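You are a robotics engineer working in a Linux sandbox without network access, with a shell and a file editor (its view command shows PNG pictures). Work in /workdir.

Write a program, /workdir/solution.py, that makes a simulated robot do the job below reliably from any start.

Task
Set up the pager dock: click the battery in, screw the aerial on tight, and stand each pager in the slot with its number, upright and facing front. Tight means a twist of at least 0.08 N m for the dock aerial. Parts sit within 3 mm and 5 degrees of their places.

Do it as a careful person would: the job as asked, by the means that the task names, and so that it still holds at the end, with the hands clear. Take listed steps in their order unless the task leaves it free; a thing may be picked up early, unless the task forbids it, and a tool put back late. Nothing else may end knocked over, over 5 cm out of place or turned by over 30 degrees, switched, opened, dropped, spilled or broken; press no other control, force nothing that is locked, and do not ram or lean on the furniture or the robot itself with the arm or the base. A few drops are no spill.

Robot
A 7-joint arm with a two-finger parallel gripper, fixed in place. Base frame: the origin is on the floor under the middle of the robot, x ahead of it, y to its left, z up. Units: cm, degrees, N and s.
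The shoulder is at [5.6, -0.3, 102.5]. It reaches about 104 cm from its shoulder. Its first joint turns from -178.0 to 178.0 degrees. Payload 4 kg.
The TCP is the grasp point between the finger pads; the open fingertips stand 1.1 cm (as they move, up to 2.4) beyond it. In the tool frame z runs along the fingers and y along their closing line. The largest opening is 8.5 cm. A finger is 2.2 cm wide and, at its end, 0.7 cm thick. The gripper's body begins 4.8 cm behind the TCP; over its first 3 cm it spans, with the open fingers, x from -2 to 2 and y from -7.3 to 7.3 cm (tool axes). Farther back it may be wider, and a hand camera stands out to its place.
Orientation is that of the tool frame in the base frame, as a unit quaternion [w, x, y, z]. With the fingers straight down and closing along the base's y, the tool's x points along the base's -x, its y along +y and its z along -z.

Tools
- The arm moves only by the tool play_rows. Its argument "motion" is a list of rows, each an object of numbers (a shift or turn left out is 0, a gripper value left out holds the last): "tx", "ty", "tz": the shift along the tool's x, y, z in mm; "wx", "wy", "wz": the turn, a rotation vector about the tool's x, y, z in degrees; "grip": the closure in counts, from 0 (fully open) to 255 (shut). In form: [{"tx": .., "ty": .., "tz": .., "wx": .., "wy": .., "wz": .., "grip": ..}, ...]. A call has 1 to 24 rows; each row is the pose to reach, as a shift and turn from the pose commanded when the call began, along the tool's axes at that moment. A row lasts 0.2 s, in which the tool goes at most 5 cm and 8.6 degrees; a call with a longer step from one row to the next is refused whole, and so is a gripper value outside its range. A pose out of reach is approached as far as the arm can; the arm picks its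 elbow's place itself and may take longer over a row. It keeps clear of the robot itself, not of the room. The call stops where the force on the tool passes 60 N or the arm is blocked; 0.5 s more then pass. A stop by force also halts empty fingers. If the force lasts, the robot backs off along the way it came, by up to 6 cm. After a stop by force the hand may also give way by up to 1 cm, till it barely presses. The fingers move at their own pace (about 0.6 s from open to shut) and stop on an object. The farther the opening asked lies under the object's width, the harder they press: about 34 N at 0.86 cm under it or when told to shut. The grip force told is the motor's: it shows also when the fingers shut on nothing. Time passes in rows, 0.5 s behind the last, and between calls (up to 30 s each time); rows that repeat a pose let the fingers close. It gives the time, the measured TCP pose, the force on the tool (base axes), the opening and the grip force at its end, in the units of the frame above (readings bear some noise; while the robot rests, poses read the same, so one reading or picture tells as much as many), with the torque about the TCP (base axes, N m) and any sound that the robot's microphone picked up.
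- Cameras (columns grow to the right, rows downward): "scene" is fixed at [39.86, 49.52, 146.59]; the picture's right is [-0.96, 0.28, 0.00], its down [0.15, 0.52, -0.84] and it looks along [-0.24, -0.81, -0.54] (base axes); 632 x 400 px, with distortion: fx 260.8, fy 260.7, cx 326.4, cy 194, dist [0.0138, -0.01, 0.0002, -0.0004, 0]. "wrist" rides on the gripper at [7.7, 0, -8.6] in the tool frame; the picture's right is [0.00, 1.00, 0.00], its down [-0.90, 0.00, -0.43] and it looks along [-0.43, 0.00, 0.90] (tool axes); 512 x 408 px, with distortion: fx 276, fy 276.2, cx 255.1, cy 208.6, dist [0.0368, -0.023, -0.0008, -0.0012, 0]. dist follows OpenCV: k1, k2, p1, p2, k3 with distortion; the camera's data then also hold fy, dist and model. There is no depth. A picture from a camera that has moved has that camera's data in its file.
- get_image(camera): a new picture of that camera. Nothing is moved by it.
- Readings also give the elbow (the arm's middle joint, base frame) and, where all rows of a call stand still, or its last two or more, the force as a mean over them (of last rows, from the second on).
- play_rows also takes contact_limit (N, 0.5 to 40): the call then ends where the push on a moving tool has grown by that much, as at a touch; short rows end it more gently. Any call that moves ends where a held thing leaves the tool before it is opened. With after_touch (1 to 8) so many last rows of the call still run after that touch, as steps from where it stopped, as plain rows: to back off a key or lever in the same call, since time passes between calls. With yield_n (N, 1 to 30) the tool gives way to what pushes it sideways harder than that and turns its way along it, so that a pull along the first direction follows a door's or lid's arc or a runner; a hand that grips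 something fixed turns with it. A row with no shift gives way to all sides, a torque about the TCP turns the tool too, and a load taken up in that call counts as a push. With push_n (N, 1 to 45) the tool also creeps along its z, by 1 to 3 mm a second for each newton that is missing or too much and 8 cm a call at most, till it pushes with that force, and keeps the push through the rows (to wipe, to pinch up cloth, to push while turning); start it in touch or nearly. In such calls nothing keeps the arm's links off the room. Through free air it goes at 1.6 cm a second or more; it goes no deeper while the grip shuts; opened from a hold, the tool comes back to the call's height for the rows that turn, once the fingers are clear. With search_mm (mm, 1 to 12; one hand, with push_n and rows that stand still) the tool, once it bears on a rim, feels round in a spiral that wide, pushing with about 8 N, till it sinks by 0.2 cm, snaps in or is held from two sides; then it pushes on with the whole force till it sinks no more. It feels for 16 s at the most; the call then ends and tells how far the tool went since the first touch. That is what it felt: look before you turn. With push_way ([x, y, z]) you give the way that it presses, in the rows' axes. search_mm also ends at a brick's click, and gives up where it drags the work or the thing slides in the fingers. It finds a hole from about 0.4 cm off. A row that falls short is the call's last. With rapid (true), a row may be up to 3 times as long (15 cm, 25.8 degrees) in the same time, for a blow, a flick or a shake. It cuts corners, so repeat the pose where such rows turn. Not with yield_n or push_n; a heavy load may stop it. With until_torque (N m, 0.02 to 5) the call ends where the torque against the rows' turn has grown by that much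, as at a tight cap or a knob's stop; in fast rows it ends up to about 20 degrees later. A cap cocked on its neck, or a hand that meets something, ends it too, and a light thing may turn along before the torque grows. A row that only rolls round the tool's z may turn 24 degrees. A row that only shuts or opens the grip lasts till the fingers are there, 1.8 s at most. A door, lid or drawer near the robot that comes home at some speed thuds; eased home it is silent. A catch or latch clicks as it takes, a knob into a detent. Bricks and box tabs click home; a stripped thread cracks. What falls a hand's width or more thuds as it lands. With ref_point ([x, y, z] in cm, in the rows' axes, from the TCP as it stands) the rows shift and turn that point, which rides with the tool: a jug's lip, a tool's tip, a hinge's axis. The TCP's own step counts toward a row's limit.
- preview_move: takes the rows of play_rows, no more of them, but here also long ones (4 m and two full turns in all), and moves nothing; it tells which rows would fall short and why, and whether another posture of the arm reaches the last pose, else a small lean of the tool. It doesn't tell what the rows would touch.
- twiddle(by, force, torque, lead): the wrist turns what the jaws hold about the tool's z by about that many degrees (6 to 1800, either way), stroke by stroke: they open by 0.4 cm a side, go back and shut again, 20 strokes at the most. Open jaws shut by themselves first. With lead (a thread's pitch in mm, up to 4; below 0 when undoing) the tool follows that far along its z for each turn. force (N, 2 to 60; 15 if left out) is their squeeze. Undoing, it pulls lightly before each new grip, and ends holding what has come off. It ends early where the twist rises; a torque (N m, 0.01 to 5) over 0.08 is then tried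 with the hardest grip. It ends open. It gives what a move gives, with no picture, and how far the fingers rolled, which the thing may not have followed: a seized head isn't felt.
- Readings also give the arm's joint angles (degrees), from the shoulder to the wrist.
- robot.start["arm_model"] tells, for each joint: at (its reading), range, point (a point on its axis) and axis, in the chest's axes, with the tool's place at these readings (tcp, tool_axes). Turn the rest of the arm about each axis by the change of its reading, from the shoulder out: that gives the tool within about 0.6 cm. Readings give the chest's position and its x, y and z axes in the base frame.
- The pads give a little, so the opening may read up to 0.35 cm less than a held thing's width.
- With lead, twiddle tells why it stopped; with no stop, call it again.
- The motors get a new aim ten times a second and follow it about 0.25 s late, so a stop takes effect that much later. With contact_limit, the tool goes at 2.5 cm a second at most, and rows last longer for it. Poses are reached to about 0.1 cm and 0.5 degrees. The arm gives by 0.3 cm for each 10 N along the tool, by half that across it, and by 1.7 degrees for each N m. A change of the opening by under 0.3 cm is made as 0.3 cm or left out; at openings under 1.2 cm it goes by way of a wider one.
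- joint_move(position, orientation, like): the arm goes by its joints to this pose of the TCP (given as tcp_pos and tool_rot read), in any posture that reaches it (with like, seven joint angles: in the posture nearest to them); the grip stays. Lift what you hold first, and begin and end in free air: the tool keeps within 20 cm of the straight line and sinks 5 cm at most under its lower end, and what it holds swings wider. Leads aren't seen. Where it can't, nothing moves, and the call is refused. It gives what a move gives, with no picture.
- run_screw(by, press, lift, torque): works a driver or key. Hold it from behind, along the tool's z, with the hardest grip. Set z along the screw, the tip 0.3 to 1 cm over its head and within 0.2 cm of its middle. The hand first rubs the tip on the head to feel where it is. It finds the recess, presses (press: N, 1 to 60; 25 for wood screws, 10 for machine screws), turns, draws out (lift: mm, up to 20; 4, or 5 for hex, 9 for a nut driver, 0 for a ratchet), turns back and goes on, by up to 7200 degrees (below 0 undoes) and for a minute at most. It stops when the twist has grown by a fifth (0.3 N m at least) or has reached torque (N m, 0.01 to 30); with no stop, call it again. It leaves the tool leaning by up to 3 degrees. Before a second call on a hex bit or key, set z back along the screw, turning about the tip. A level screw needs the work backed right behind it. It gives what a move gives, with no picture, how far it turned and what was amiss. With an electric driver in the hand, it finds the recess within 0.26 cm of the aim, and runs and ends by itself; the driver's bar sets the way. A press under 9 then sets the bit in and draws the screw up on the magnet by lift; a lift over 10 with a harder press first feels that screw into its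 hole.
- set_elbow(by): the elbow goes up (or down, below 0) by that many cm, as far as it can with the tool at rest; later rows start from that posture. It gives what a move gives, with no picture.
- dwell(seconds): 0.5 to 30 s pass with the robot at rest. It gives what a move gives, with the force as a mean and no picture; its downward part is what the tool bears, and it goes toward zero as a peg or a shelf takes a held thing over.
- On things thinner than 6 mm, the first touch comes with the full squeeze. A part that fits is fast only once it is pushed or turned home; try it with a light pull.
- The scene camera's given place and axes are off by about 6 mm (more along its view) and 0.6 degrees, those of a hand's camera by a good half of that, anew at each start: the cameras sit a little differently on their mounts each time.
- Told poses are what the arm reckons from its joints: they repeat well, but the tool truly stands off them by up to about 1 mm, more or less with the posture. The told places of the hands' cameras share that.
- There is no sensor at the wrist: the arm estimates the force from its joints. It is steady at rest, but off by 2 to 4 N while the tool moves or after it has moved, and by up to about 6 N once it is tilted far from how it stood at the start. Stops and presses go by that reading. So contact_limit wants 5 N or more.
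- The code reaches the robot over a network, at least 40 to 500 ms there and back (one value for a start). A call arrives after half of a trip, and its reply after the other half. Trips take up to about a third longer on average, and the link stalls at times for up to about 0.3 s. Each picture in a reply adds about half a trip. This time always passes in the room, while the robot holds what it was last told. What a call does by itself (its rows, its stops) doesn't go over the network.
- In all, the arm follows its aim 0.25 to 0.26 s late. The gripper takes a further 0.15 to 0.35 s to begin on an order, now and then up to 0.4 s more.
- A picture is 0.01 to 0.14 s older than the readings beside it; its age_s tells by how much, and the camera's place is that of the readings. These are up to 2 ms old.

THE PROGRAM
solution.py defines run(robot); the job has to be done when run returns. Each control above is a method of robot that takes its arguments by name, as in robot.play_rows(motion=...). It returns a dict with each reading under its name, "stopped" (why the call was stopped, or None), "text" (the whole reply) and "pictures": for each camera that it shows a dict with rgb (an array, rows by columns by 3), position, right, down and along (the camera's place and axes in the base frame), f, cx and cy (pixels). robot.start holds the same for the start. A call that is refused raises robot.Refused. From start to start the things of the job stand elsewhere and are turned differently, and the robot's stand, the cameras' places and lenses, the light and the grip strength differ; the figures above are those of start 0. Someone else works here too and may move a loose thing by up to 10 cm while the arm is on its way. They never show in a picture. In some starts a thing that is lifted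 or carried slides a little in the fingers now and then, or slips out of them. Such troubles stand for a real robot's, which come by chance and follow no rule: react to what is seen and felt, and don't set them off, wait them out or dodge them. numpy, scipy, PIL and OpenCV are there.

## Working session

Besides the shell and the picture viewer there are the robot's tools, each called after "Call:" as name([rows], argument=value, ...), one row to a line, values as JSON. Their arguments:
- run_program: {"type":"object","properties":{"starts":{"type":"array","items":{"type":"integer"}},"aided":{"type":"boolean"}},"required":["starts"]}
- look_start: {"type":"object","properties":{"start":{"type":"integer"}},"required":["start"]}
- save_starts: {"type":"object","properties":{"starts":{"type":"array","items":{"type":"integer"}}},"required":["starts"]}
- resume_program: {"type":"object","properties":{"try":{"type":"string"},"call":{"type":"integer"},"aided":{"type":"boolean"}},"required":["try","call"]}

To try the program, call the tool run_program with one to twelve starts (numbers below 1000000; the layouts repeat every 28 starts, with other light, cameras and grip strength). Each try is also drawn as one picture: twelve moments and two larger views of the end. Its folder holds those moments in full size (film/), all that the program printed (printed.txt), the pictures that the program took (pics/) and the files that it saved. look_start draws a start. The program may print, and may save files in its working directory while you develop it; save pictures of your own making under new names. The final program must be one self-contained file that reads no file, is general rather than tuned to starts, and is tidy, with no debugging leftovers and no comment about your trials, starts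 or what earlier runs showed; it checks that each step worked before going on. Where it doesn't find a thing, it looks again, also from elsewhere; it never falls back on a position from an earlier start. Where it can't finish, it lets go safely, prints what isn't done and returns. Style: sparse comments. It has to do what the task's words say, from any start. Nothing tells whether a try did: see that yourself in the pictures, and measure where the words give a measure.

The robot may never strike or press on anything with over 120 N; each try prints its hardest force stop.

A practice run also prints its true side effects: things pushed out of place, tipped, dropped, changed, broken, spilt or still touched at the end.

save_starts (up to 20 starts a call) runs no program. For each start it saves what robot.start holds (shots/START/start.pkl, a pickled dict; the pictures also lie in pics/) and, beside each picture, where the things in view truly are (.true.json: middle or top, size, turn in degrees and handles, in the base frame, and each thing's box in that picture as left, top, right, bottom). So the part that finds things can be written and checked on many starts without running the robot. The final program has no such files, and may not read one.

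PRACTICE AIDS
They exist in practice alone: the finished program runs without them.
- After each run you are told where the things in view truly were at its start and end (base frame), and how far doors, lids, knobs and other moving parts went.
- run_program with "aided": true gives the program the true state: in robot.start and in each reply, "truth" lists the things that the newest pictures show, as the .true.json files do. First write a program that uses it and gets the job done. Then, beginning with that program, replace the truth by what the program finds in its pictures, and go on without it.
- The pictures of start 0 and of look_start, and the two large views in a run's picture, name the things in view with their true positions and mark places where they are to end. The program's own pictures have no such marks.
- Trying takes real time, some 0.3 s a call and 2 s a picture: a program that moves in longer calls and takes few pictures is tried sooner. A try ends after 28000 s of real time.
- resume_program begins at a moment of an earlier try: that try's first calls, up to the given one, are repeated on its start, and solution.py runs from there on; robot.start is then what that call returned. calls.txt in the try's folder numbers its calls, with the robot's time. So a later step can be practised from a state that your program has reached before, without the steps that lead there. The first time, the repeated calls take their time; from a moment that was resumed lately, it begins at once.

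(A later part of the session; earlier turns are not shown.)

```bash
cd /workdir && sed -n 280,540p src/h_job.py; cat dev/tail.py dev/drops.py dev/mk.sh dev/lib.py dev/show.py dev/holds.py dev/plan_all.py
```

```text
            self.arm.grip(opening)
        if not self.reach(raised(T, HOVER), T, *onward):
            raise Trouble(f"no way to the {part.name}")
        if self.arm.width < opening - 0.2:
            self.arm.grip(opening)

    def come_down(self, T):
        arm = self.arm
        if not arm.lower(T, 8, 0.25):
            if arm.T[2, 3] > T[2, 3] + 0.3:
                raise Trouble("the fingers met something")
            arm.rise(0.2)

    def pick(self, part, grasp, S):
        arm = self.arm
        T, place = part.T @ grasp.G, S @ grasp.G
        part.tried.append(T)
        self.reach_for(part, T, grasp.width, raised(T, 4), raised(place, 6), place)
        for h in (2.2, 0):
            self.sight(part)
            if self.world.room([part.T @ grasp.G], arm.width, part)[0] < -0.15:
                raise Trouble(f"the {part.name} lies too close to something")
            self.come_down(raised(part.T @ grasp.G, h))
        arm.grip(0)
        self.held, self.hold, self.width, self.source = part, inv(part.T) @ arm.T, grasp.width, arm.T
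        part.sure = False
        self.check_grip()
        arm.rise(3.5)
        self.check_hold()

    def check_grip(self):
        if abs(self.arm.width - self.width) > 0.5:
            raise Trouble(f"the {self.held.name} isn't in the fingers")

    def check_hold(self):
        """Sees how the part lies in the fingers; tells whether it has slid. The aerial, dark on dark, goes by feel."""
        self.check_grip()
        if self.held is self.world.aerial:
            return False
        view, part = self.arm.look(), self.held
        was, dark = view.tool @ inv(self.hold), self.world.dark(part)
        if len(shape_for(part.shape, view, was).visible(view, was, dark)[0]) < 14:
            log("hold blind")
            return False
        falling = view.tool @ turn(y=np.degrees(np.arctan2(-view.tool[2, 0], -view.tool[2, 2])))
        tight, loose = (0.07, 0.05, 0.2, 0.5, 1, 0.5), (0.15, 0.05, 0.3, 0.5, 4, 0.5)
        steps = [np.eye(6)[k] * s * (0.5, 0, 0.5, 0, 8)[k] for k, s in ((0, 0), *itertools.product((0, 2, 4), (-1, 1)))]
        grid = [(x, 0, z, 0, a, 0) for x, z, a in itertools.product(*[np.linspace(-r, r, 5) for r in (1.4, 1.4, 30)])]
        T, best = was, 0.45
        for starts, slack, enough, lead in ((steps[:1], tight, 0.96, 0), (steps, loose, 0.6, 0.06), (grid, loose, 0, 0.25)):
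            fits = [refine([view], part.shape, view.tool @ nudge(v) @ inv(self.hold), slack, (7, 4, 2, 2), dark, falling, 1.0)
                    for v in starts]
            found = max(fits, key=lambda f: f[1] - 0.03 * np.dot(apart(was, f[0]), (1, 0.1)))
            T, best = found if found[1] > best + lead else (T, best)
            if best > enough:
                break
        moved = np.linalg.norm(view.project(apply(T, part.points)) - view.project(apply(was, part.points)), axis=1)
        slid = np.percentile(moved, 75) > 2.2 or not within(was, T, 0.25, 1.5)
        log("hold", np.round(offset(was, T), 2), round(best, 2), round(np.percentile(moved, 75), 1))
        if slid:
            self.hold = inv(T) @ view.tool
        return slid

    def height(self, S):
        self.check_grip()
        return (self.arm.T @ inv(self.hold) - S)[2, 3]

    def let_go(self, T):
        part, self.held = self.held, None
        self.arm.grip(self.plan.opening(part, self.arm.T, self.width))
        part.T = T
        self.arm.rise(HOVER)

    def carry(self, S, height):
        """Brings the held part that far above the pose S."""
        if not self.reach(raised(S @ self.hold, height + 2), S @ self.hold):
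            raise Trouble(f"no way to the place for the {self.held.name}")
        self.check_hold()
        self.line_up(S, height)

    def line_up(self, S, height):
        if self.world.room([S @ self.hold], self.width + SPARES[-1], self.held)[0] < -0.25:
            raise Trouble(f"the {self.held.name} has slid too far in the fingers")
        self.arm.settle(raised(S @ self.hold, height))

    def put_down(self, S):
        self.carry(S, 1.5)
        self.arm.lower(raised(S @ self.hold, -0.2))
        if self.height(S) > 0.4:
            self.check_hold()
            if self.height(S) > 1.0:
                raise Trouble(f"something is in the way of the {self.held.name}")
        self.let_go(S)

    def drag(self, part):
        arm, (start, end) = self.arm, self.plan.drag(part)
        arm.grip(0)
        if not self.reach(raised(start, HOVER), start, end):
            raise Trouble(f"no way to the {part.name}")
        arm.lower(raised(start, -1.0), 6)
        arm.glide(end @ inv(start) @ arm.aim, step=0.3, push_n=8, push_way=(-arm.aim[2, :3]).tolist())
        self.withdraw()
        self.locate(part, end[:3, 3])

    def fetch(self, part):
        """Takes the part so that it can go into its seat, and gives that seat."""
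        for _ in range(7):
            if part.T is None:
                break
            move = self.plan.next_move(part)
            if move is None:
                self.drag(part)
                continue
            log("move", part.name, move.final, np.round(move.grasp.G[:3, 2:].T, 1).tolist())
            self.pick(part, move.grasp, self.world.dock @ move.to if move.final else move.to)
            if move.final:
                return move.to
            self.put_down(move.to)
        raise Trouble(f"couldn't get hold of the {part.name} the right way")

    def insert(self, part, push, stride=1.0):
        """Feels for the seat in small hops until the push tells that the part is in; then lets it go."""
        seat = self.fetch(part)
        S, above, touches = self.world.dock @ seat, part.lead + 1.0, []
        self.carry(S, above)
        for hop in HOPS:
            aim = self.world.dock @ shift(*np.multiply(hop, stride)) @ seat
            for _ in range(3):
                slid = bool(touches) and self.check_hold()
                self.line_up(aim, above)
                if not slid:
                    break
            self.arm.lower(raised(aim @ self.hold, -0.2), step=0.13)
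            touches.append(self.height(S))
            log("touch", hop, round(self.height(S), 2))
            if push(S, touches):
                log("in", round(self.height(S), 2))
                part.seated = True
                return self.let_go(S)
            above = max(part.lead, *touches) + 0.55
            self.arm.rise(above - self.height(S))
        raise Trouble(f"the {part.name} doesn't go into its place")

    def click_home(self, S, touches):
        for force in (25, 45):
            self.arm.press(force, 2)
            if snapped := self.arm.heard("snap"):
                break
        self.arm.press(3, 1.2)
        return snapped or self.height(S) < touches[-1] - 0.45

    def rest_on_stud(self, S, touches):
        return touches[-1] < max(0.22, max(touches) - 0.25)

    def slide_home(self, S, touches):
        for _ in range(3):
            if 0.2 < self.height(S) < self.held.lead - 0.3:
                self.arm.lower(raised(self.arm.aim, -self.height(S) - 0.15), 9, 0.13)
        return self.height(S) < self.held.lead - 0.8

    def tighten(self, part):
        """Turns the aerial stroke by stroke, until it is home and the fingers slip on it."""
        arm, poses, twists = self.arm, self.plan.stroke(part), []
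        self.reach_for(part, poses[0], 2.2, *poses)
        self.come_down(poses[0])
        depth = THREAD[0] - THREAD[1]
        for turns in np.arange(0, depth / PITCH + 3, (len(poses) - 1) / 24):
            stroke = [raised(T, -min(PITCH * turns, depth)) for T in poses]
            arm.steer(*stroke[:None if turns else 1][::-1])
            arm.steer(width=0)
            if abs(arm.width - 2.2) > 0.3:
                raise Trouble("the aerial isn't in the fingers")
            for i in range(1, len(stroke), 2):
                arm.steer(*stroke[i:i + 2])
                twists.append(arm.reply["torque"][2])
                if "heard" in arm.reply["text"]:
                    log("heard", turns, arm.reply["text"])
            arm.steer(width=3.2)
            if turns > depth / PITCH + 0.2 and np.mean(twists[-6:]) > np.median(twists) + TIGHT * 1.5:
                break
        log("twists", np.round(np.mean(np.reshape(twists, (-1, len(stroke) // 2)), 1), 2))
        arm.rise(HOVER + 1)
        self.locate(part, part.T[:3, 3])
        if not part.seated or part.T[2, 3] > self.world.table + THREAD[1] + depth / 2:
            raise Trouble("the aerial hasn't gone down its thread")

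    def fit_part(self, part):
        world = self.world
        if not part.seated:
            ways = {world.battery: (self.click_home,), world.aerial: (self.rest_on_stud, 1.6)}
            self.insert(part, *ways.get(part, (self.slide_home,)))
            self.locate(part, part.T[:3, 3])
        if part.seated and part is world.aerial:
            self.tighten(part)
        part.done = part.seated

    def withdraw(self):
        """Puts back what is held, and lifts the hand clear; tells whether something was lost on the way."""
        arm, lost = self.arm, False
        if self.held is not None:
            arm.grip(0)
            lost = arm.width < 0.4
            if not lost:
                with contextlib.suppress(Trouble):
                    within(arm.T, self.source, 1, 5) or self.reach(raised(self.source, 3), self.source)
                arm.lower(raised(arm.aim, min(0, self.source[2, 3] - arm.T[2, 3]) - 0.2))
                self.width = arm.width
                self.let_go(arm.T @ inv(self.hold))
        elif arm.width > 0.4 and arm.reply["gripper_force"] > 5:
            arm.grip(arm.width + 1)
        self.held = None
        if self.world.table is not None and arm.T[2, 3] < self.world.table + 16:
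            arm.rise(self.world.table + 17 - arm.T[2, 3])
        arm.grip(FULL_OPEN)
        return lost

    def place(self, part):
        near = apply(self.world.dock, part.seats[0][:3, 3]) if part.T is None else None
        for _ in range(7):
            try:
                if near is not None:
                    self.locate(part, near)
                if part.T is None or part.done:
                    return
                near = None
                self.fit_part(part)
            except Trouble as trouble:
                print(f"Trouble: {trouble}.")
                log("TROUBLE", trouble)
                here = self.arm.T
                near = (here if self.withdraw() or part.T is None else part.T)[:3, 3]
                if isinstance(trouble, Cramped):
                    return

    def work(self):
        world = self.world
        self.survey()
        for part in 2 * ([world.battery, world.aerial] + [world.pagers[n] for n in (4, 8, 3, 7, 2, 6, 1, 5)]):
            self.place(part)
        self.travel(raised(self.arm.T, 8))


def run(robot):
    job = Job(robot)
    try:
        job.work()
    except (Trouble, robot.Refused) as trouble:
        print(f"Stopped: {trouble}.")
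    job.withdraw()
    missing = [p.name for p in job.world.parts if not p.done]
    print(f"Not done: {', '.join(missing)}." if missing else "The dock is set up.")

# ---- dev recorder
import pickle as _p, sys as _s, time as _t, traceback as _tb
class _Rec:
    def __init__(s,r): s._r=r; s.start=r.start; s.Refused=r.Refused; s.log=[]
    def __getattr__(s,n):
        def f(**k):
            st=[x.name for x in _tb.extract_stack()[:-1]]; st=st[len(st)-st[::-1].index('run'):] if 'run' in st else st[-4:]
            try: r=getattr(s._r,n)(**k)
            except s.Refused as e: s.log.append((n,k,{'refused':str(e)},st,None)); raise
            c=dict(r); c['pictures']={a:{x:y for x,y in p.items() if x!='rgb'} for a,p in r.get('pictures',{}).items()}
            j=_JOB[0] if _JOB else None
            state=j and n=='get_image' and dict(mount=j.arm.mount,lens=j.arm.lens,dock=j.world.dock,table=j.world.table,held=j.held and j.held.name,hold=j.hold,width=j.arm.width,parts={p.name:p.T for p in j.world.parts})
            s.log.append((n,k,c,st,state)); return r
        return f
def log(*a): LOG.append(f'{len(_JOB[0].arm.robot.log)} '+' '.join(str(x) for x in a))
np.set_printoptions(suppress=True,linewidth=200)
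_JOB=[]; _init=Job.__init__
def _i(s,r): _init(s,r); _JOB.append(s)
Job.__init__=_i
_run=run
def run(robot):
    r=_Rec(robot); t=_t.process_time()
    try: _run(r)
    except Exception: print(_tb.format_exc()[-600:])
    finally:
        st=dict(robot.start); st['pictures']={a:{x:y for x,y in p.items() if x!='rgb'} for a,p in st['pictures'].items()}
        _p.dump((st,r.log),open('log.pkl','wb')); print('cpu',round(_t.process_time()-t)); open('log.txt','w').write('\n'.join(LOG)+'\n')

# ---- dev: lets each part fall once on its way
_carry=Job.carry; _fell=set(); _rng=np.random.default_rng(5)
def _c(s,S,height):
    if s.held.name not in _fell and S[2,3]>s.world.table+2.9:
        _fell.add(s.held.name); A=s.arm.aim; B=raised(S@s.hold,height+2); f=_rng.uniform(.15,.8); M=between(A,B,f)
        for h in (0,2,4,6,9):
            if s.clear(A,raised(A,h),0) and s.clear(raised(A,h),raised(M,h),1.2) and s.arm.reaches([raised(A,h),raised(M,h)]):
                s.follow(raised(A,h),raised(M,h)); break
        log('DROP',s.held.name,round(f,2),np.round(apply(inv(s.world.dock),s.arm.T[:3,3]),1))
        s.arm.grip(s.width+1.5); s.arm.robot.dwell(seconds=1); raise Trouble('dropped')
    _carry(s,S,height)
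Job.carry=_c
_loc=Scout.locate
def _l(s,part,near):
    _loc(s,part,near)
    if not part.seated: log('located',part.name,None if part.T is None else (np.round(part.T[:3,3],1).tolist(),np.round(apply(inv(s.world.dock),part.T[:3,3]),1).tolist(),'up',np.round(part.T[2,:3],2).tolist()))
Scout.locate=_l
#!/bin/sh
cd /workdir; cat src/[a-z]_*.py "$@" > solution.py; python -m py_compile solution.py && rm -rf __pycache__
import pickle,glob,sys,time
from PIL import Image
for f in sorted(glob.glob('/workdir/src/[a-z]_*.py')): exec(compile(open(f).read(),f,'exec'))
def reading_pose(l):
    q=l['tool_rot']; return pose(Rotation.from_quat(q[1:]+q[:1]).as_matrix(),l['tcp_pos'])
NOM=pose(Rotation.from_matrix([[0,-.9033,-.429],[1,0,0],[0,-.429,.9033]]).as_matrix(),(7.7,0,-8.7))
def load(run):
    d=pickle.load(open(f'/workdir/runs/{run}/shots.pkl','rb'))
    st,S=d if isinstance(d,tuple) else (None,d[7:17])
    V=[];tr={}
    for tag,cam,r,l in S:
        if cam!='wrist': continue
        T=View(r['pictures'][cam]).told@inv(NOM); w=l['width']
        v=View(r['pictures'][cam],blockers=placed(T,[(B,h+.25) for B,h in finger_boxes(w)+knuckle_boxes(w)+HAND_BODY[:1]])); v.tool=T; v.tag=tag; v.width=w; V.append(v)
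        for t in r.get('truth',[]): tr[t['name']]=t
    return st,V,tr
def draw(view,items,sc=2,gam=.7):
    im=cv2.resize((255*(view.rgb/255.)**gam).astype(np.uint8),None,fx=sc,fy=sc,interpolation=cv2.INTER_CUBIC)
    for uv,col in items:
        for p in uv: cv2.circle(im,tuple(np.round(((p+.5)*sc-.5)*4).astype(int)),3,col,-1,cv2.LINE_AA,2)
    return im
def save(ims,name='/tmp/a.png',cols=2):
    h=max(i.shape[0] for i in ims);w=max(i.shape[1] for i in ims)
    M=np.zeros((h*((len(ims)+cols-1)//cols),w*cols,3),np.uint8)
    for k,i in enumerate(ims): M[(k//cols)*h:(k//cols)*h+i.shape[0],(k%cols)*w:(k%cols)*w+i.shape[1]]=i
    Image.fromarray(M).save(name)
RUNS=['005_start8','006_start1','006_start2','006_start7','006_start14','006_start15']
NUM=dict(one=1,two=2,three=3,four=4,five=5,six=6,seven=7,eight=8)
def calibrated():
    cal=pickle.load(open('/workdir/dev/cal2.pkl','rb'))
    for k,run in enumerate(RUNS):
        st,V,tr=load(run)
        for w in V: w.cam=w.told@nudge(cal[k][4:])
        yield run,st,V,tr,90.9+cal[k][2]
import os,json
def log_of(run):
    d=glob.glob(f'/workdir/runs/{run}*')[0] if not os.path.isdir(f'/workdir/runs/{run}') else f'/workdir/runs/{run}'
    st,L=pickle.load(open(d+'/log.pkl','rb'))
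    for c,p in st['pictures'].items(): p['rgb']=np.array(Image.open(f'{d}/pics/000_{c}.png').convert('RGB'))
    fs=sorted((f for f in glob.glob(d+'/pics/*.png') if '/000_' not in f),key=lambda f:int(os.path.basename(f).split('_')[0])); k=0
    for n,a,r,stack,state in L:
        for c,p in r.get('pictures',{}).items():
            p['file']=fs[k]; p['rgb']=np.array(Image.open(fs[k]).convert('RGB')); k+=1
    return st,L
def views_of(run,final=True):
    st,L=log_of(run); V=[]
    S=[e for e in L if e[0]=='get_image' and 'wrist' in e[2].get('pictures',{})]
    for n,a,r,stack,s in S:
        p=r['pictures']['wrist']; v=View(p,(S[-1][4] if final else s)['mount']); v.tool=v.told@inv(s['lens']); w=s['width']
        v.blockers=placed(v.tool,[(B,h+.25) for B,h in finger_boxes(w)+knuckle_boxes(w)+HAND_BODY[:1]])
        v.state,v.stack,v.file,v.truth=s,stack,p['file'],{t['name']:t for t in r.get('truth',[])}; V.append(v)
    return V
class Replay:
    class Refused(Exception): pass
    class End(BaseException): pass
    def __init__(s,run): s.start,s.L=log_of(run); s.k=0
    def __getattr__(s,n):
        def f(**k):
            if s.k>=len(s.L) or s.L[s.k][0]!=n: raise s.End(f'call {s.k+1}: {n}')
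            r=s.L[s.k][2]; s.k+=1
            if 'refused' in r: raise s.Refused(r['refused'])
            return r
        return f
def clutter_map(w,sc=6):
    ax=np.arange(-45,45,1/sc); ay=np.arange(35,-30,-1/sc)
    X=apply(w.dock,np.stack([*np.meshgrid(ax,ay),np.zeros((len(ay),len(ax)))],-1))-w.corner
    H=(w.clutter==0).sum(2)[np.round(X[...,0]).astype(int).clip(0,139),np.round(X[...,1]).astype(int).clip(0,139)]
    im=cv2.applyColorMap(np.uint8(np.clip(H*9,0,255)),cv2.COLORMAP_TURBO)[...,::-1].copy()
    f=lambda X:np.int32((apply(inv(w.dock),X)[:,:2]*[1,-1]+[45,35])*sc)
    for B,h in w.boxes(): cv2.polylines(im,[cv2.convexHull(f(skin([(B,h)],50)))],True,(255,255,255))
    return im
def survey_world(run):
    V=views_of(run); sv=[v for v in V if 'survey' in v.stack]; s=[v for v in V if 'survey' not in v.stack]; s=(s[0] if s else V[-1]).state
    sw=[v for v in sv if 'sweep' in v.stack]
    w=World(0); w.dock,w.table=s['dock'],s['table']
    for p in w.parts: p.T=s['parts'][p.name]
    return w,sv,list(zip(sw[::2],sw[1::2]))
exec(open('/workdir/dev/lib.py').read())
st,L=log_of(sys.argv[1]); a,b=(int(x) for x in sys.argv[2:4]) if len(sys.argv)>3 else (1,9999)
D=None
for e in L:
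    if e[4] and e[4]['dock'] is not None: D=e[4]['dock']
for k,(n,arg,r,stack,s) in enumerate(L,1):
    if not a<=k<=b: continue
    if 'refused' in r: print(k,n,'REFUSED',r['refused'][:100]); continue
    tag='/'.join(stack[1:][-3:])
    if 'tcp_pos' in r:
        T=inv(D)@reading_pose(r); opt={x:y for x,y in arg.items() if x not in('motion','position','orientation','like')}
        extra=[l[:60] for l in r['text'].split('\n') if l.startswith(('heard','stopped','row'))]
        print(k,f"{r['t']:.0f}s",tag,n[:5],len(arg.get('motion',[])),*opt.values(),'p',*np.round(T[:3,3],2),'F',*np.round(np.array(r['wrist_force'])@D[:3,:3],1),'Mz',r['torque'][2],'w',r['width'],*(['q',*np.int32(r['joint angles'])] if len(sys.argv)>4 else []),*extra)
    elif n=='preview_move':
        if r.get('would fall short'): print(k,'preview',r['text'][:150])
    else: print(k,tag,os.path.basename(next(iter(r['pictures'].values()))['file']))
exec(open('/workdir/dev/lib.py').read())
np.set_printoptions(suppress=True,linewidth=200,precision=2)
def world_of(v):
    w=World(0); s=v.state; w.dock,w.table=s['dock'],s['table']
    for p in w.parts: p.T=s['parts'][p.name]
    return w
def views_by_call(run):
    st,L=log_of(run); V=views_of(run,False); ks=[k for k,e in enumerate(L,1) if e[0]=='get_image']
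    for v in V: v.blockers=placed(v.tool,[(B,h+.2) for B,h in finger_boxes(v.state['width'])+knuckle_boxes(v.state['width'])+HAND_BODY[:1]])
    return dict(zip(ks,V))
if __name__=='__main__':
    V=views_by_call(sys.argv[1]); ims=[]
    for k in map(int,sys.argv[2:]):
        v=V[k]; s=v.state; w=world_of(v); p=next(p for p in w.parts if p.name==s['held']); T=v.tool@inv(s['hold'])
        sh=shape_for(p.shape,v,T); i,uv,nn=sh.visible(v,T,w.dark(p))
        im=draw(v,[(v.project(apply(T,sh.edges[:,:3])),(255,0,0)),(uv,(0,255,0))],2,.5)[816-480:,512-170:512+170].copy()
        cv2.putText(im,str(k),(5,25),0,.8,(255,255,0),2); ims.append(im)
    save(ims,cols=4)
exec(open('/workdir/dev/stands.py').read())
if not os.path.exists('/workdir/dev/clutter.pkl'):
    w,sv,pairs=survey_world('014_start25'); P=np.concatenate([standing_points(a,b,w.table,w.boxes()) for a,b in pairs])
    pickle.dump(apply(inv(w.dock),P[box_distance(P,w.boxes())>1.2]),open('/workdir/dev/clutter.pkl','wb'))
CL=pickle.load(open('/workdir/dev/clutter.pkl','rb'))
def true_world(s,rng=None):
    th=truth_of(s); st=pickle.load(open(f'/workdir/shots/{s}/start.pkl','rb')); w=World(0); w.dock=dock_of(s); w.table=90.9
    for n,k in NUM.items():
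        t=th.get(f'number {n} pager')
        if t: w.pagers[k].T=shift(*t['centre'][:2],91.65)@turn(z=t['yaw'])
    t=th.get('dock battery'); w.battery.T=shift(*t['centre'][:2],92.0)@turn(z=t['yaw']) if t else w.dock@shift(16,8,1.1)
    t=th.get('dock aerial')
    if t is None: w.aerial.T=w.dock@shift(-21,-4,0)
    elif t['tilt']<30: w.aerial.T=shift(*t['centre'][:2],90.9)
    else: w.aerial.T=shift(*t['centre'][:2],90.9)@turn(z=t['yaw'] if rng is None else rng.uniform(0,360))@shift(y=-3.5)@AERIAL_LYING
    w.map_clutter(apply(w.dock,CL)); w.top=cv2.convexHull(np.float32(skin(w.boxes(),20)[:,:2]))[:,0]
    return w,Planner(w,Kinematics(st))
def lean(T): return int(round(np.degrees(np.arccos(np.clip(-T[2,2],-1,1)))))
def solve(w,pl,p):
    out=''
    for k in range(5):
        try: g,S,fin=pl.next_move(p)
        except (Trouble,TypeError) as e: out+=' !!'+str(e)[:12]; p.T=w.dock@p.seats[0]; return out
        if fin: S=w.dock@S
        out+=f"{lean(p.T@g.G)}>{lean(S@g.G)}"+('' if fin else '@%d,%d '%tuple(apply(inv(w.dock),S[:3,3])[:2])); p.T=S
        if fin: return out
    return out+' !!loop'
if __name__=='__main__':
  for s in [int(x) for x in sys.argv[1:]] or range(28):
    t=time.time(); w,pl=true_world(s%28,np.random.default_rng(s)); o=[]
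    for p in [w.battery,w.aerial]+[w.pagers[n] for n in (4,8,3,7,2,6,1,5)]:
        if p.T is not None: o.append(p.name[-1 if 'pager' in p.name else 0]+':'+solve(w,pl,p))
        if p is w.aerial: q=pl.stroke(p); o.append(f'S{len(q)}/{lean(q[0])}')
    print(s,' '.join(o),f'{time.time()-t:.0f}s',flush=True)
```

```bash
cd /workdir && grep -E "TROUBLE|DROP|located" runs/018_start10/log.txt | awk '{k=$2" "$3" "$4" "$5; if(k!=p) print; p=k}' | cut -c1-150 | head -90; echo; grep -c . runs/018_start10/log.txt; ls runs/
```

```text
33 TROUBLE the battery isn't where it was
41 located battery ([71.9, 12.4, 92.0], [16.4, 21.5, 1.1], 'up', [0.0, 0.0, 1.0])
47 TROUBLE the battery isn't where it was
58 located battery ([71.9, 12.5, 92.3], [16.3, 21.5, 1.4], 'up', [0.11, -0.14, 0.98])
69 DROP battery 0.67 [ 3.6 12.  10.8]
71 TROUBLE dropped
83 located battery ([64.6, 25.7, 92.6], [3.1, 14.2, 1.8], 'up', [-0.0, 1.0, 0.0])
97 located battery ([65.7, 19.7, 92.6], [9.1, 15.3, 1.8], 'up', [0.0, 1.0, 0.0])
126 TROUBLE the fingers met something
134 located battery ([61.7, 16.3, 92.6], [12.5, 11.3, 1.8], 'up', [0.0, 1.0, 0.0])
146 TROUBLE the arm was stopped on its way
161 located battery ([61.8, 16.1, 92.6], [12.7, 11.4, 1.8], 'up', [0.0, 1.0, 0.0])
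168 TROUBLE the fingers met something
176 located battery ([61.8, 16.2, 92.6], [12.6, 11.4, 1.8], 'up', [0.0, 1.0, 0.0])
189 TROUBLE the arm was stopped on its way
210 DROP aerial 0.68 [-4.   3.3 17.4]
212 TROUBLE dropped
285 located aerial ([62.3, -12.9, 90.9], [41.7, 12.0, 0.0], 'up', [0.0, 0.0, 1.0])
290 TROUBLE the arm was stopped on its way
331 located aerial ([68.0, 36.9, 92.0], [-8.1, 17.5, 1.1], 'up', [0.0, -0.99, -0.12])
331 TROUBLE no room for the hand at the aerial
344 DROP pager 4 0.48 [ 4.2 -8.8 10. ]
346 TROUBLE dropped
354 located pager 4 ([39.0, 24.3, 94.3], [4.6, -11.4, 3.4], 'up', [0.0, 0.62, 0.79])
397 located pager 4 ([55.2, 30.6, 95.7], [-1.7, 4.7, 4.8], 'up', [-0.11, 0.37, -0.92])
457 located pager 4 ([64.9, 28.0, 92.8], [0.8, 14.4, 1.9], 'up', [0.01, -0.25, 0.97])
516 located pager 4 ([58.5, 27.3, 94.6], [1.6, 8.0, 3.7], 'up', [-0.1, -0.09, 0.99])
569 located pager 4 ([58.3, 27.3, 94.9], [1.6, 7.8, 4.1], 'up', [0.08, 0.03, 1.0])
606 located pager 4 ([55.7, 24.0, 95.1], [4.8, 5.2, 4.2], 'up', [0.58, 0.0, 0.81])
674 located pager 4 ([56.4, 18.5, 93.5], [10.3, 6.0, 2.6], 'up', [0.16, -0.31, 0.94])
772 located pager 4 ([53.8, 28.8, 97.4], [0.1, 3.3, 6.5], 'up', [-0.93, 0.3, -0.2])
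786 located pager 8 ([33.6, 36.0, 91.6], [-7.1, -17.0, 0.8], 'up', [0.0, 0.0, 1.0])
799 located pager 8 ([31.2, 37.0, 91.6], [-8.0, -19.4, 0.8], 'up', [0.0, 0.0, 1.0])
813 located pager 8 ([28.7, 36.9, 91.6], [-8.0, -21.8, 0.8], 'up', [0.0, 0.0, 1.0])
827 located pager 8 ([31.2, 37.0, 91.6], [-8.1, -19.3, 0.8], 'up', [0.0, 0.0, 1.0])
841 located pager 8 ([28.9, 37.0, 91.6], [-8.0, -21.6, 0.8], 'up', [0.0, 0.0, 1.0])
854 located pager 8 ([31.4, 37.1, 91.6], [-8.1, -19.2, 0.8], 'up', [0.0, 0.0, 1.0])
867 located pager 8 ([29.0, 36.9, 91.6], [-8.0, -21.6, 0.8], 'up', [0.0, 0.0, 1.0])
867 TROUBLE couldn't get hold of the pager 8 the right way
874 located pager 8 ([28.9, 36.9, 91.6], [-8.0, -21.6, 0.8], 'up', [0.0, 0.0, 1.0])
888 located pager 8 ([31.4, 37.0, 91.6], [-8.1, -19.2, 0.8], 'up', [0.0, 0.0, 1.0])
901 located pager 8 ([28.9, 37.0, 91.6], [-8.1, -21.6, 0.8], 'up', [0.0, 0.0, 1.0])
915 located pager 8 ([26.6, 37.9, 91.6], [-8.9, -23.9, 0.8], 'up', [0.0, 0.0, 1.0])
928 located pager 8 ([26.2, 35.4, 91.6], [-6.4, -24.4, 0.8], 'up', [0.0, 0.0, 1.0])
942 located pager 8 ([28.5, 35.5, 91.6], [-6.5, -22.0, 0.8], 'up', [0.0, 0.0, 1.0])
956 located pager 8 ([31.0, 35.5, 91.6], [-6.5, -19.5, 0.8], 'up', [0.0, 0.0, 1.0])
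969 located pager 8 ([33.6, 35.5, 91.6], [-6.5, -17.0, 0.8], 'up', [0.0, 0.0, 1.0])
969 TROUBLE couldn't get hold of the pager 8 the right way
975 located pager 8 ([33.6, 35.4, 91.6], [-6.5, -17.0, 0.8], 'up', [0.0, 0.0, 1.0])
989 located pager 8 ([31.3, 36.2, 91.6], [-7.2, -19.3, 0.8], 'up', [0.0, 0.0, 1.0])
1002 located pager 8 ([28.9, 37.1, 91.6], [-8.1, -21.6, 0.8], 'up', [0.0, 0.0, 1.0])
1016 located pager 8 ([26.6, 38.0, 91.6], [-9.0, -23.9, 0.8], 'up', [0.0, 0.0, 1.0])
1030 located pager 8 ([26.2, 35.5, 91.6], [-6.5, -24.4, 0.8], 'up', [0.0, 0.0, 1.0])
1044 located pager 8 ([28.7, 35.6, 91.6], [-6.6, -21.9, 0.8], 'up', [0.0, 0.0, 1.0])
1057 located pager 8 ([31.1, 35.5, 91.6], [-6.6, -19.5, 0.8], 'up', [0.0, 0.0, 1.0])
1071 located pager 8 ([33.5, 35.5, 91.6], [-6.6, -17.0, 0.8], 'up', [0.0, 0.0, 1.0])
1071 TROUBLE couldn't get hold of the pager 8 the right way
1077 located pager 8 ([33.6, 35.5, 91.6], [-6.5, -17.0, 0.8], 'up', [0.0, 0.0, 1.0])
1091 located pager 8 ([31.2, 36.3, 91.6], [-7.3, -19.3, 0.8], 'up', [0.0, 0.0, 1.0])
1104 located pager 8 ([33.3, 37.2, 91.6], [-8.3, -17.2, 0.8], 'up', [0.0, 0.0, 1.0])
1115 located pager 8 ([31.0, 36.3, 91.6], [-7.4, -19.5, 0.8], 'up', [0.0, 0.0, 1.0])
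1128 located pager 8 ([33.4, 36.3, 91.6], [-7.4, -17.1, 0.8], 'up', [0.0, 0.0, 1.0])
1142 located pager 8 ([31.1, 36.4, 91.6], [-7.4, -19.5, 0.8], 'up', [0.0, 0.0, 1.0])
1155 located pager 8 ([33.5, 36.3, 91.6], [-7.4, -17.1, 0.8], 'up', [0.0, 0.0, 1.0])
1169 located pager 8 ([30.9, 36.4, 91.6], [-7.4, -19.6, 0.8], 'up', [0.0, 0.0, 1.0])
1169 TROUBLE couldn't get hold of the pager 8 the right way
1176 located pager 8 ([30.9, 36.3, 91.6], [-7.4, -19.6, 0.8], 'up', [0.0, 0.0, 1.0])
1189 located pager 8 ([33.3, 36.4, 91.6], [-7.4, -17.2, 0.8], 'up', [0.0, 0.0, 1.0])
1202 located pager 8 ([30.9, 36.4, 91.6], [-7.5, -19.6, 0.8], 'up', [0.0, 0.0, 1.0])
1216 located pager 8 ([33.3, 36.3, 91.6], [-7.4, -17.3, 0.8], 'up', [0.0, 0.0, 1.0])
1229 located pager 8 ([30.8, 36.4, 91.6], [-7.5, -19.7, 0.8], 'up', [0.0, 0.0, 1.0])
1242 located pager 8 ([33.2, 36.4, 91.6], [-7.5, -17.4, 0.8], 'up', [0.0, 0.0, 1.0])
1255 located pager 8 ([30.7, 36.5, 91.6], [-7.6, -19.9, 0.8], 'up', [0.0, 0.0, 1.0])
1269 located pager 8 ([33.0, 36.5, 91.6], [-7.5, -17.5, 0.8], 'up', [0.0, 0.0, 1.0])
1269 TROUBLE couldn't get hold of the pager 8 the right way
1276 located pager 8 ([33.0, 36.4, 91.6], [-7.5, -17.5, 0.8], 'up', [0.0, 0.0, 1.0])
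1289 located pager 8 ([30.6, 36.5, 91.6], [-7.6, -20.0, 0.8], 'up', [0.0, 0.0, 1.0])
1303 located pager 8 ([32.9, 36.5, 91.6], [-7.6, -17.7, 0.8], 'up', [0.0, 0.0, 1.0])
1317 located pager 8 ([30.4, 36.6, 91.6], [-7.6, -20.2, 0.8], 'up', [0.0, 0.0, 1.0])
1330 located pager 8 ([33.0, 36.6, 91.6], [-7.6, -17.6, 0.8], 'up', [0.0, 0.0, 1.0])
1343 located pager 8 ([30.3, 36.7, 91.6], [-7.8, -20.2, 0.8], 'up', [0.0, 0.0, 1.0])
1357 located pager 8 ([32.9, 36.8, 91.6], [-7.8, -17.6, 0.8], 'up', [0.0, 0.0, 1.0])
1370 located pager 8 ([30.4, 36.9, 91.6], [-8.0, -20.1, 0.8], 'up', [0.0, 0.0, 1.0])
1370 TROUBLE couldn't get hold of the pager 8 the right way
1377 located pager 8 ([30.4, 36.9, 91.6], [-8.0, -20.2, 0.8], 'up', [0.0, 0.0, 1.0])
1390 located pager 8 ([32.9, 36.9, 91.6], [-7.9, -17.7, 0.8], 'up', [0.0, 0.0, 1.0])
1404 located pager 8 ([30.3, 37.0, 91.6], [-8.0, -20.2, 0.8], 'up', [0.0, 0.0, 1.0])
1418 located pager 8 ([32.8, 36.9, 91.6], [-8.0, -17.8, 0.8], 'up', [0.0, 0.0, 1.0])
1431 located pager 8 ([30.3, 37.1, 91.6], [-8.2, -20.3, 0.8], 'up', [0.0, 0.0, 1.0])
1445 located pager 8 ([32.8, 37.1, 91.6], [-8.2, -17.8, 0.8], 'up', [0.0, 0.0, 1.0])

598
002_start1
004_start8
005_start8
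006_start1
006_start10
006_start14
006_start15
006_start2
006_start7
007_start10
007_start11
008_start0
008_start12
009_start0
010_start25
011_start25
012_start25
013_start25
014_start25
015_start25
016_start25
017_start1
017_start25
018_start10
```

```bash
cd /workdir && grep -E "TROUBLE|DROP|located|move|^[0-9]+ in" runs/018_start10/log.txt | grep -v "pager 8" | awk '$1>1445' | cut -c1-150 | head -90; python dev/show.py 018 100 190 | cut -c1-170
```

```text
1471 move pager 3 True [[0.0, -0.4, -0.9], [0.0, 1.9, 1.9]]
1483 DROP pager 3 0.34 [-11.9 -12.5   8.8]
1485 TROUBLE dropped
1494 located pager 3 ([37.4, 42.7, 91.6], [-13.8, -13.2, 0.8], 'up', [0.0, 0.0, 1.0])
1494 move pager 3 True [[0.0, -0.4, -0.9], [0.0, 0.6, 1.9]]
1510 in -0.05
1515 move pager 7 True [[0.0, -0.6, -0.8], [0.0, 2.2, 1.9]]
1526 DROP pager 7 0.19 [ 16.  -15.2   7.6]
1528 TROUBLE dropped
1537 located pager 7 ([34.4, 12.9, 91.6], [16.0, -16.1, 0.8], 'up', [0.0, 0.0, 1.0])
1537 move pager 7 True [[0.0, -0.6, -0.8], [0.0, 2.1, 1.9]]
1554 in -0.18
1559 move pager 2 False [[0.0, 0.3, -1.0], [0.0, -0.3, 1.9]]
1575 move pager 2 True [[0.0, -0.4, -0.9], [0.0, 1.9, 1.9]]
1586 DROP pager 2 0.4 [-11.8 -12.8   9.3]
1588 TROUBLE dropped
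1598 located pager 2 ([38.0, 44.1, 91.6], [-15.2, -12.6, 0.8], 'up', [-0.0, 0.0, -1.0])
1598 move pager 2 False [[-0.0, 0.0, 1.0], [0.0, 0.0, -1.7]]
1611 TROUBLE the pager 2 has slid too far in the fingers
1627 located pager 2 ([38.0, 44.2, 91.6], [-15.3, -12.6, 0.8], 'up', [-0.0, 0.0, -1.0])
1627 move pager 2 False [[-0.0, 0.0, 1.0], [0.0, 0.0, -1.7]]
1643 move pager 2 False [[-0.0, -0.5, 0.9], [0.0, 3.5, -1.9]]
1659 move pager 2 True [[0.0, -1.0, -0.0], [0.0, 4.6, 0.0]]
1676 in 0.03
1681 move pager 6 False [[0.0, 0.0, -1.0], [0.0, 0.0, 1.7]]
1697 move pager 6 True [[0.0, -0.5, -0.9], [0.0, 2.0, 1.9]]
1708 DROP pager 6 0.42 [-11.4 -11.    9.5]
1710 TROUBLE dropped
1719 located pager 6 ([41.0, 41.7, 91.6], [-12.8, -9.6, 0.8], 'up', [0.0, 0.0, 1.0])
1719 move pager 6 False [[0.0, 0.0, -1.0], [0.0, -2.5, 1.7]]
1736 move pager 6 True [[0.0, -0.5, -0.9], [0.0, 2.0, 1.9]]
1752 in -0.02
1756 move pager 1 True [[0.0, -0.4, -0.9], [0.0, 1.9, 1.9]]
1767 DROP pager 1 0.18 [  1.6 -16.7   7.6]
1769 TROUBLE dropped
1778 located pager 1 ([32.9, 27.6, 91.6], [1.3, -17.6, 0.8], 'up', [0.0, 0.0, 1.0])
1778 move pager 1 True [[0.0, -0.4, -0.9], [0.0, 0.6, 1.9]]
1794 in -0.02
1799 move pager 5 True [[0.0, -0.4, -0.9], [0.0, 1.9, 1.9]]
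1811 DROP pager 5 0.18 [15.4 -1.5  7.6]
1813 TROUBLE dropped
1822 located pager 5 ([48.3, 14.1, 91.6], [14.7, -2.1, 0.8], 'up', [0.0, 0.0, 1.0])
1822 move pager 5 True [[0.0, -0.4, -0.9], [0.0, 1.9, 1.9]]
1840 in -0.02
1849 move battery False [[0.0, -0.9, -0.5], [0.0, 0.8, 1.1]]
1866 move battery True [[0.0, 0.0, -1.0], [0.0, 0.0, 1.8]]
1878 TROUBLE no way to the place for the battery
1893 located battery ([58.6, 13.3, 92.0], [15.6, 8.2, 1.1], 'up', [0.0, 0.0, 1.0])
1893 move battery True [[0.0, 0.0, -1.0], [0.0, 0.0, 1.8]]
1905 TROUBLE no way to the place for the battery
1920 located battery ([58.6, 13.2, 92.0], [15.6, 8.1, 1.1], 'up', [0.0, 0.0, 1.0])
1920 move battery True [[0.0, 0.0, -1.0], [0.0, 0.0, 1.8]]
1932 TROUBLE no way to the place for the battery
1947 located battery ([58.6, 13.3, 92.0], [15.5, 8.2, 1.1], 'up', [0.0, 0.0, 1.0])
1947 move battery True [[0.0, 0.0, -1.0], [0.0, 0.0, 1.8]]
1958 TROUBLE no way to the place for the battery
1973 located battery ([58.6, 13.3, 92.0], [15.6, 8.2, 1.1], 'up', [0.0, 0.0, 1.0])
1973 move battery True [[0.0, 0.0, -1.0], [0.0, 0.0, 1.8]]
1985 TROUBLE no way to the place for the battery
1998 located battery ([58.6, 13.3, 92.0], [15.5, 8.2, 1.1], 'up', [0.0, 0.0, 1.0])
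1998 move battery False [[0.0, 0.0, -1.0], [0.0, 0.0, 2.1]]
2015 move battery False [[0.0, 0.0, -1.0], [0.0, 0.0, 2.1]]
2031 move battery False [[0.0, -0.4, -0.9], [0.0, 0.3, 2.1]]
2048 move battery False [[0.4, -0.0, -0.9], [-0.4, 0.0, 2.4]]
2066 move battery False [[0.4, -0.0, -0.9], [-0.4, 0.0, 2.4]]
2082 move battery False [[0.0, -0.4, -0.9], [0.0, 0.3, 2.1]]
2099 move battery False [[-0.4, 0.0, -0.9], [0.4, -0.0, 2.4]]
2115 TROUBLE couldn't get hold of the battery the right way
2122 located battery ([58.7, 13.1, 92.0], [15.7, 8.3, 1.1], 'up', [0.0, 0.0, 1.0])
2122 move battery False [[0.0, 0.0, -1.0], [0.0, 0.0, 2.1]]
2139 move battery False [[0.0, 0.0, -1.0], [0.0, 0.0, 2.1]]
2155 move battery False [[0.7, -0.0, -0.7], [-0.8, 0.0, 1.6]]
2159 TROUBLE the fingers met something
2161 TROUBLE no room for the hand at the aerial
2176 located pager 4 ([56.4, 28.0, 95.6], [0.8, 6.0, 4.7], 'up', [0.14, 0.18, 0.97])
2176 move pager 4 False [[0.0, -0.4, -0.9], [0.0, 1.9, 1.9]]
2194 move pager 4 True [[0.0, -1.0, -0.0], [0.0, 4.6, 0.0]]
2264 TROUBLE the pager 4 doesn't go into its place
2281 located pager 4 ([34.8, 13.0, 95.5], [15.9, -15.6, 4.6], 'up', [0.0, 1.0, 0.0])
2281 move pager 4 True [[0.0, -1.0, -0.0], [0.0, 4.6, 0.0]]
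2300 in 0.01
2387 located pager 4 None
2417 TROUBLE dropped
2475 in 0.0
100 pick/sight/look 123_wrist.png
101 203s come_down/lower/glide play_ 20 8 p 8.65 14.35 4.64 F 1.4 -0.2 1.3 Mz 0.29 w 7.03
102 pick/sight/look 125_wrist.png
103 206s come_down/lower/glide play_ 9 8 p 8.62 14.4 2.5 F 2.2 -2.3 0.8 Mz 0.45 w 7.03
104 207s fetch/pick/grip play_ 1 p 8.62 14.37 2.51 F 2.0 -1.9 0.6 Mz 0.34 w 5.47
105 209s pick/rise/glide play_ 4 p 8.63 14.4 6.03 F 2.0 -0.6 -0.1 Mz 0.26 w 5.47
106 pick/check_hold/look 130_wrist.png
108 211s by_rows/follow/glide play_ 7 p 11.75 10.66 5.99 F 1.1 -0.6 -0.5 Mz 0.31 w 5.47
109 carry/check_hold/look 133_wrist.png
110 213s line_up/settle/glide play_ 4 p 11.73 10.69 3.97 F 1.4 -1.3 0.2 Mz 0.16 w 5.47
111 215s put_down/lower/glide play_ 9 7 p 11.73 10.72 2.54 F 0.8 -1.7 2.9 Mz 0.2 w 5.47
112 217s put_down/let_go/grip play_ 1 p 11.73 10.71 2.54 F 0.7 -1.2 0.3 Mz 0.19 w 7.01
113 219s let_go/rise/glide play_ 7 p 11.75 10.61 9.3 F 1.1 -0.5 0.9 Mz 0.17 w 7.01
114 preview would fall short: row 3, 4, 5, 6, 7 (row 3: joint 6 at its end (1 is at the shoulder); short by 0.8 cm and 142.0 degrees; another posture of the arm r
115 preview would fall short: row 3, 4, 5, 6 (row 3: joint 6 at its end (1 is at the shoulder); short by 0.8 cm and 142.0 degrees; another posture of the arm reac
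116 preview would fall short: row 3, 4, 5 (row 3: joint 6 at its end (1 is at the shoulder); short by 0.8 cm and 142.0 degrees; another posture of the arm reaches
117 preview would fall short: row 3, 4 (row 3: joint 6 at its end (1 is at the shoulder); short by 0.8 cm and 142.0 degrees; another posture of the arm reaches th
119 227s by_rows/follow/glide play_ 17 p 0.03 -16.04 14.05 F 1.7 -0.5 0.1 Mz 0.19 w 7.01
120 228s by_joints/follow/glide play_ 1 p 0.04 -16.02 14.02 F 1.7 -0.5 0.1 Mz 0.2 w 7.01
121 240s <genexpr>/by_joints/swing_to joint 0 p 13.98 11.89 13.32 F 0.4 -0.1 1.0 Mz -0.22 w 7.01
122 241s by_joints/follow/glide play_ 2 p 13.96 11.93 9.35 F 1.3 1.7 1.2 Mz 0.02 w 7.01
123 pick/sight/look 149_wrist.png
124 246s come_down/lower/glide play_ 20 8 p 13.74 11.79 4.54 F 1.0 -0.3 1.4 Mz -0.07 w 7.01
125 pick/sight/look 151_wrist.png
126 249s come_down/lower/glide play_ 9 8 p 13.72 12.36 3.71 F 1.3 -0.2 1.3 Mz -0.11 w 7.01
127 252s withdraw/rise/glide play_ 14 p 13.75 12.21 15.64 F 2.0 0.4 0.9 Mz -0.15 w 7.01
128 253s place/withdraw/grip play_ 1 p 13.75 12.21 15.65 F 2.0 0.3 0.9 Mz -0.16 w 8.47
129 255s by_joints/follow/glide play_ 1 p 13.83 11.93 15.56 F 0.9 1.0 1.9 Mz -0.07 w 8.47
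130 258s <genexpr>/by_joints/swing_to joint 0 p 17.65 7.28 18.18 F 0.7 -1.6 0.8 Mz 0.1 w 8.47
131 search/look_at/look 158_wrist.png
132 259s by_joints/follow/glide play_ 1 p 17.63 7.28 18.16 F 0.8 -1.5 0.8 Mz 0.11 w 8.47
133 266s <genexpr>/by_joints/swing_to joint 0 p 17.51 2.4 16.36 F 2.3 -1.2 1.2 Mz 0.19 w 8.47
134 search/look_at/look 161_wrist.png
135 270s pick/reach_for/grip play_ 1 p 17.53 2.42 16.37 F 2.2 -1.2 1.1 Mz 0.18 w 7.01
136 274s <genexpr>/by_joints/swing_to joint 0 p 13.6 11.89 9.49 F 0.3 0.2 1.6 Mz -0.1 w 7.01
137 pick/sight/look 165_wrist.png
138 279s come_down/lower/glide play_ 20 8 p 13.5 11.74 4.69 F 1.0 0.6 2.4 Mz -0.08 w 7.01
139 pick/sight/look 167_wrist.png
140 281s come_down/lower/glide play_ 9 8 p 13.43 11.77 2.5 F 2.0 1.1 2.5 Mz -0.19 w 7.01
141 283s fetch/pick/grip play_ 1 p 13.43 11.78 2.51 F 1.4 1.2 2.3 Mz -0.1 w 5.52
142 284s pick/rise/glide play_ 4 p 13.42 11.73 6.01 F 0.4 0.2 -1.7 Mz -0.05 w 5.52
143 pick/check_hold/look 171_wrist.png
145 290s by_rows/follow/glide play_ 24 p 13.42 13.47 15.74 F 1.8 0.7 1.8 Mz 0.05 w 5.52
146 293s by_rows/follow/glide play_ 13 p 13.04 14.63 14.24 F 0.7 0.4 1.6 Mz -0.03 w 5.52 stopped in row 12: the arm was blocked; the commanded pose i
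147 294s place/withdraw/grip play_ 1 p 13.04 14.63 14.24 F 0.7 0.4 1.6 Mz -0.03 w 5.52
149 300s by_rows/follow/glide play_ 24 p 13.48 12.3 12.66 F 1.3 0.0 1.0 Mz 0.03 w 5.52
150 302s by_rows/follow/glide play_ 8 p 13.57 11.82 5.53 F 0.2 0.5 0.2 Mz -0.14 w 5.52
151 306s withdraw/lower/glide play_ 17 7 p 13.54 11.82 2.51 F 2.2 -0.4 3.9 Mz 0.01 w 5.52
152 308s withdraw/let_go/grip play_ 1 p 13.54 11.82 2.51 F 1.4 0.6 0.3 Mz -0.01 w 7.08
153 310s let_go/rise/glide play_ 7 p 13.56 11.88 9.36 F 2.5 -0.7 1.8 Mz -0.22 w 7.08
154 312s withdraw/rise/glide play_ 8 p 13.49 11.82 16.94 F 0.8 0.5 0.7 Mz 0.06 w 7.08
155 313s place/withdraw/grip play_ 1 p 13.49 11.81 16.95 F 0.7 0.4 1.0 Mz -0.1 w 8.47
156 314s by_joints/follow/glide play_ 1 p 13.53 11.93 16.96 F 0.9 0.3 0.3 Mz -0.08 w 8.47
157 317s <genexpr>/by_joints/swing_to joint 0 p 7.43 7.35 18.11 F 1.1 -0.4 -0.2 Mz 0.29 w 8.47
158 search/look_at/look 189_wrist.png
159 318s by_joints/follow/glide play_ 1 p 7.45 7.37 18.09 F 1.0 -0.3 -0.3 Mz 0.27 w 8.47
160 321s <genexpr>/by_joints/swing_to joint 0 p 16.22 9.2 18.84 F 1.0 0.1 1.2 Mz 0.02 w 8.47
161 search/look_at/look 192_wrist.png
162 324s pick/reach_for/grip play_ 1 p 16.19 9.19 18.81 F 1.1 -0.2 1.3 Mz 0.05 w 7.01
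163 325s by_joints/follow/glide play_ 1 p 16.2 9.19 18.81 F 1.1 -0.2 1.3 Mz 0.03 w 7.01
164 338s <genexpr>/by_joints/swing_to joint 0 p 13.96 12.07 9.38 F 1.4 1.1 1.8 Mz 0.01 w 7.01
165 pick/sight/look 197_wrist.png
166 343s come_down/lower/glide play_ 20 8 p 13.75 11.99 4.51 F 1.6 1.3 0.8 Mz 0.05 w 7.01
167 pick/sight/look 199_wrist.png
168 346s come_down/lower/glide play_ 9 8 p 13.76 12.59 3.77 F 1.4 0.4 0.2 Mz -0.16 w 7.01 stopped in row 9: the arm was blocked (forearm on something 
169 349s withdraw/rise/glide play_ 14 p 13.69 12.56 16.95 F 0.8 1.0 1.9 Mz -0.07 w 7.01
170 350s place/withdraw/grip play_ 1 p 13.7 12.55 16.94 F 0.9 1.0 2.0 Mz -0.08 w 8.47
171 351s by_joints/follow/glide play_ 1 p 13.7 12.55 16.95 F 0.8 1.0 1.9 Mz -0.06 w 8.47
172 354s <genexpr>/by_joints/swing_to joint 0 p 17.78 7.45 18.16 F 1.4 -1.6 2.9 Mz 0.14 w 8.47
173 search/look_at/look 205_wrist.png
174 356s by_joints/follow/glide play_ 1 p 17.75 7.47 18.13 F 1.4 -1.5 2.8 Mz 0.13 w 8.47
175 362s <genexpr>/by_joints/swing_to joint 0 p 17.53 2.47 16.4 F 1.8 -0.9 1.7 Mz 0.09 w 8.47
176 search/look_at/look 209_wrist.png
177 367s pick/reach_for/grip play_ 1 p 17.54 2.49 16.38 F 2.0 -0.7 1.6 Mz 0.05 w 7.01
178 367s by_joints/follow/glide play_ 1 p 17.54 2.49 16.39 F 2.0 -0.6 1.6 Mz 0.06 w 7.01
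179 371s <genexpr>/by_joints/swing_to joint 0 p 13.69 11.96 9.52 F 1.5 -1.0 1.0 Mz -0.1 w 7.01
180 pick/sight/look 213_wrist.png
181 376s come_down/lower/glide play_ 20 8 p 13.6 11.88 4.67 F 0.6 1.6 0.7 Mz 0.22 w 7.01
182 pick/sight/look 215_wrist.png
183 378s come_down/lower/glide play_ 9 8 p 13.58 11.87 2.51 F 0.6 -0.1 1.0 Mz -0.05 w 7.01
184 380s fetch/pick/grip play_ 1 p 13.59 11.86 2.47 F 0.8 -0.5 0.3 Mz -0.03 w 5.47
185 382s pick/rise/glide play_ 4 p 13.57 11.84 6.03 F 1.4 0.5 0.5 Mz 0.0 w 5.47
186 pick/check_hold/look 220_wrist.png
188 388s by_rows/follow/glide play_ 24 p 13.47 13.58 15.76 F 1.8 0.9 3.2 Mz 0.05 w 5.47
189 390s by_rows/follow/glide play_ 13 p 13.43 14.23 14.36 F 2.5 1.7 2.5 Mz 0.24 w 5.47 stopped in row 11: the arm was blocked; the commanded pose i
190 391s place/withdraw/grip play_ 1 p 13.43 14.25 14.36 F 2.4 1.6 2.7 Mz 0.23 w 5.47
```

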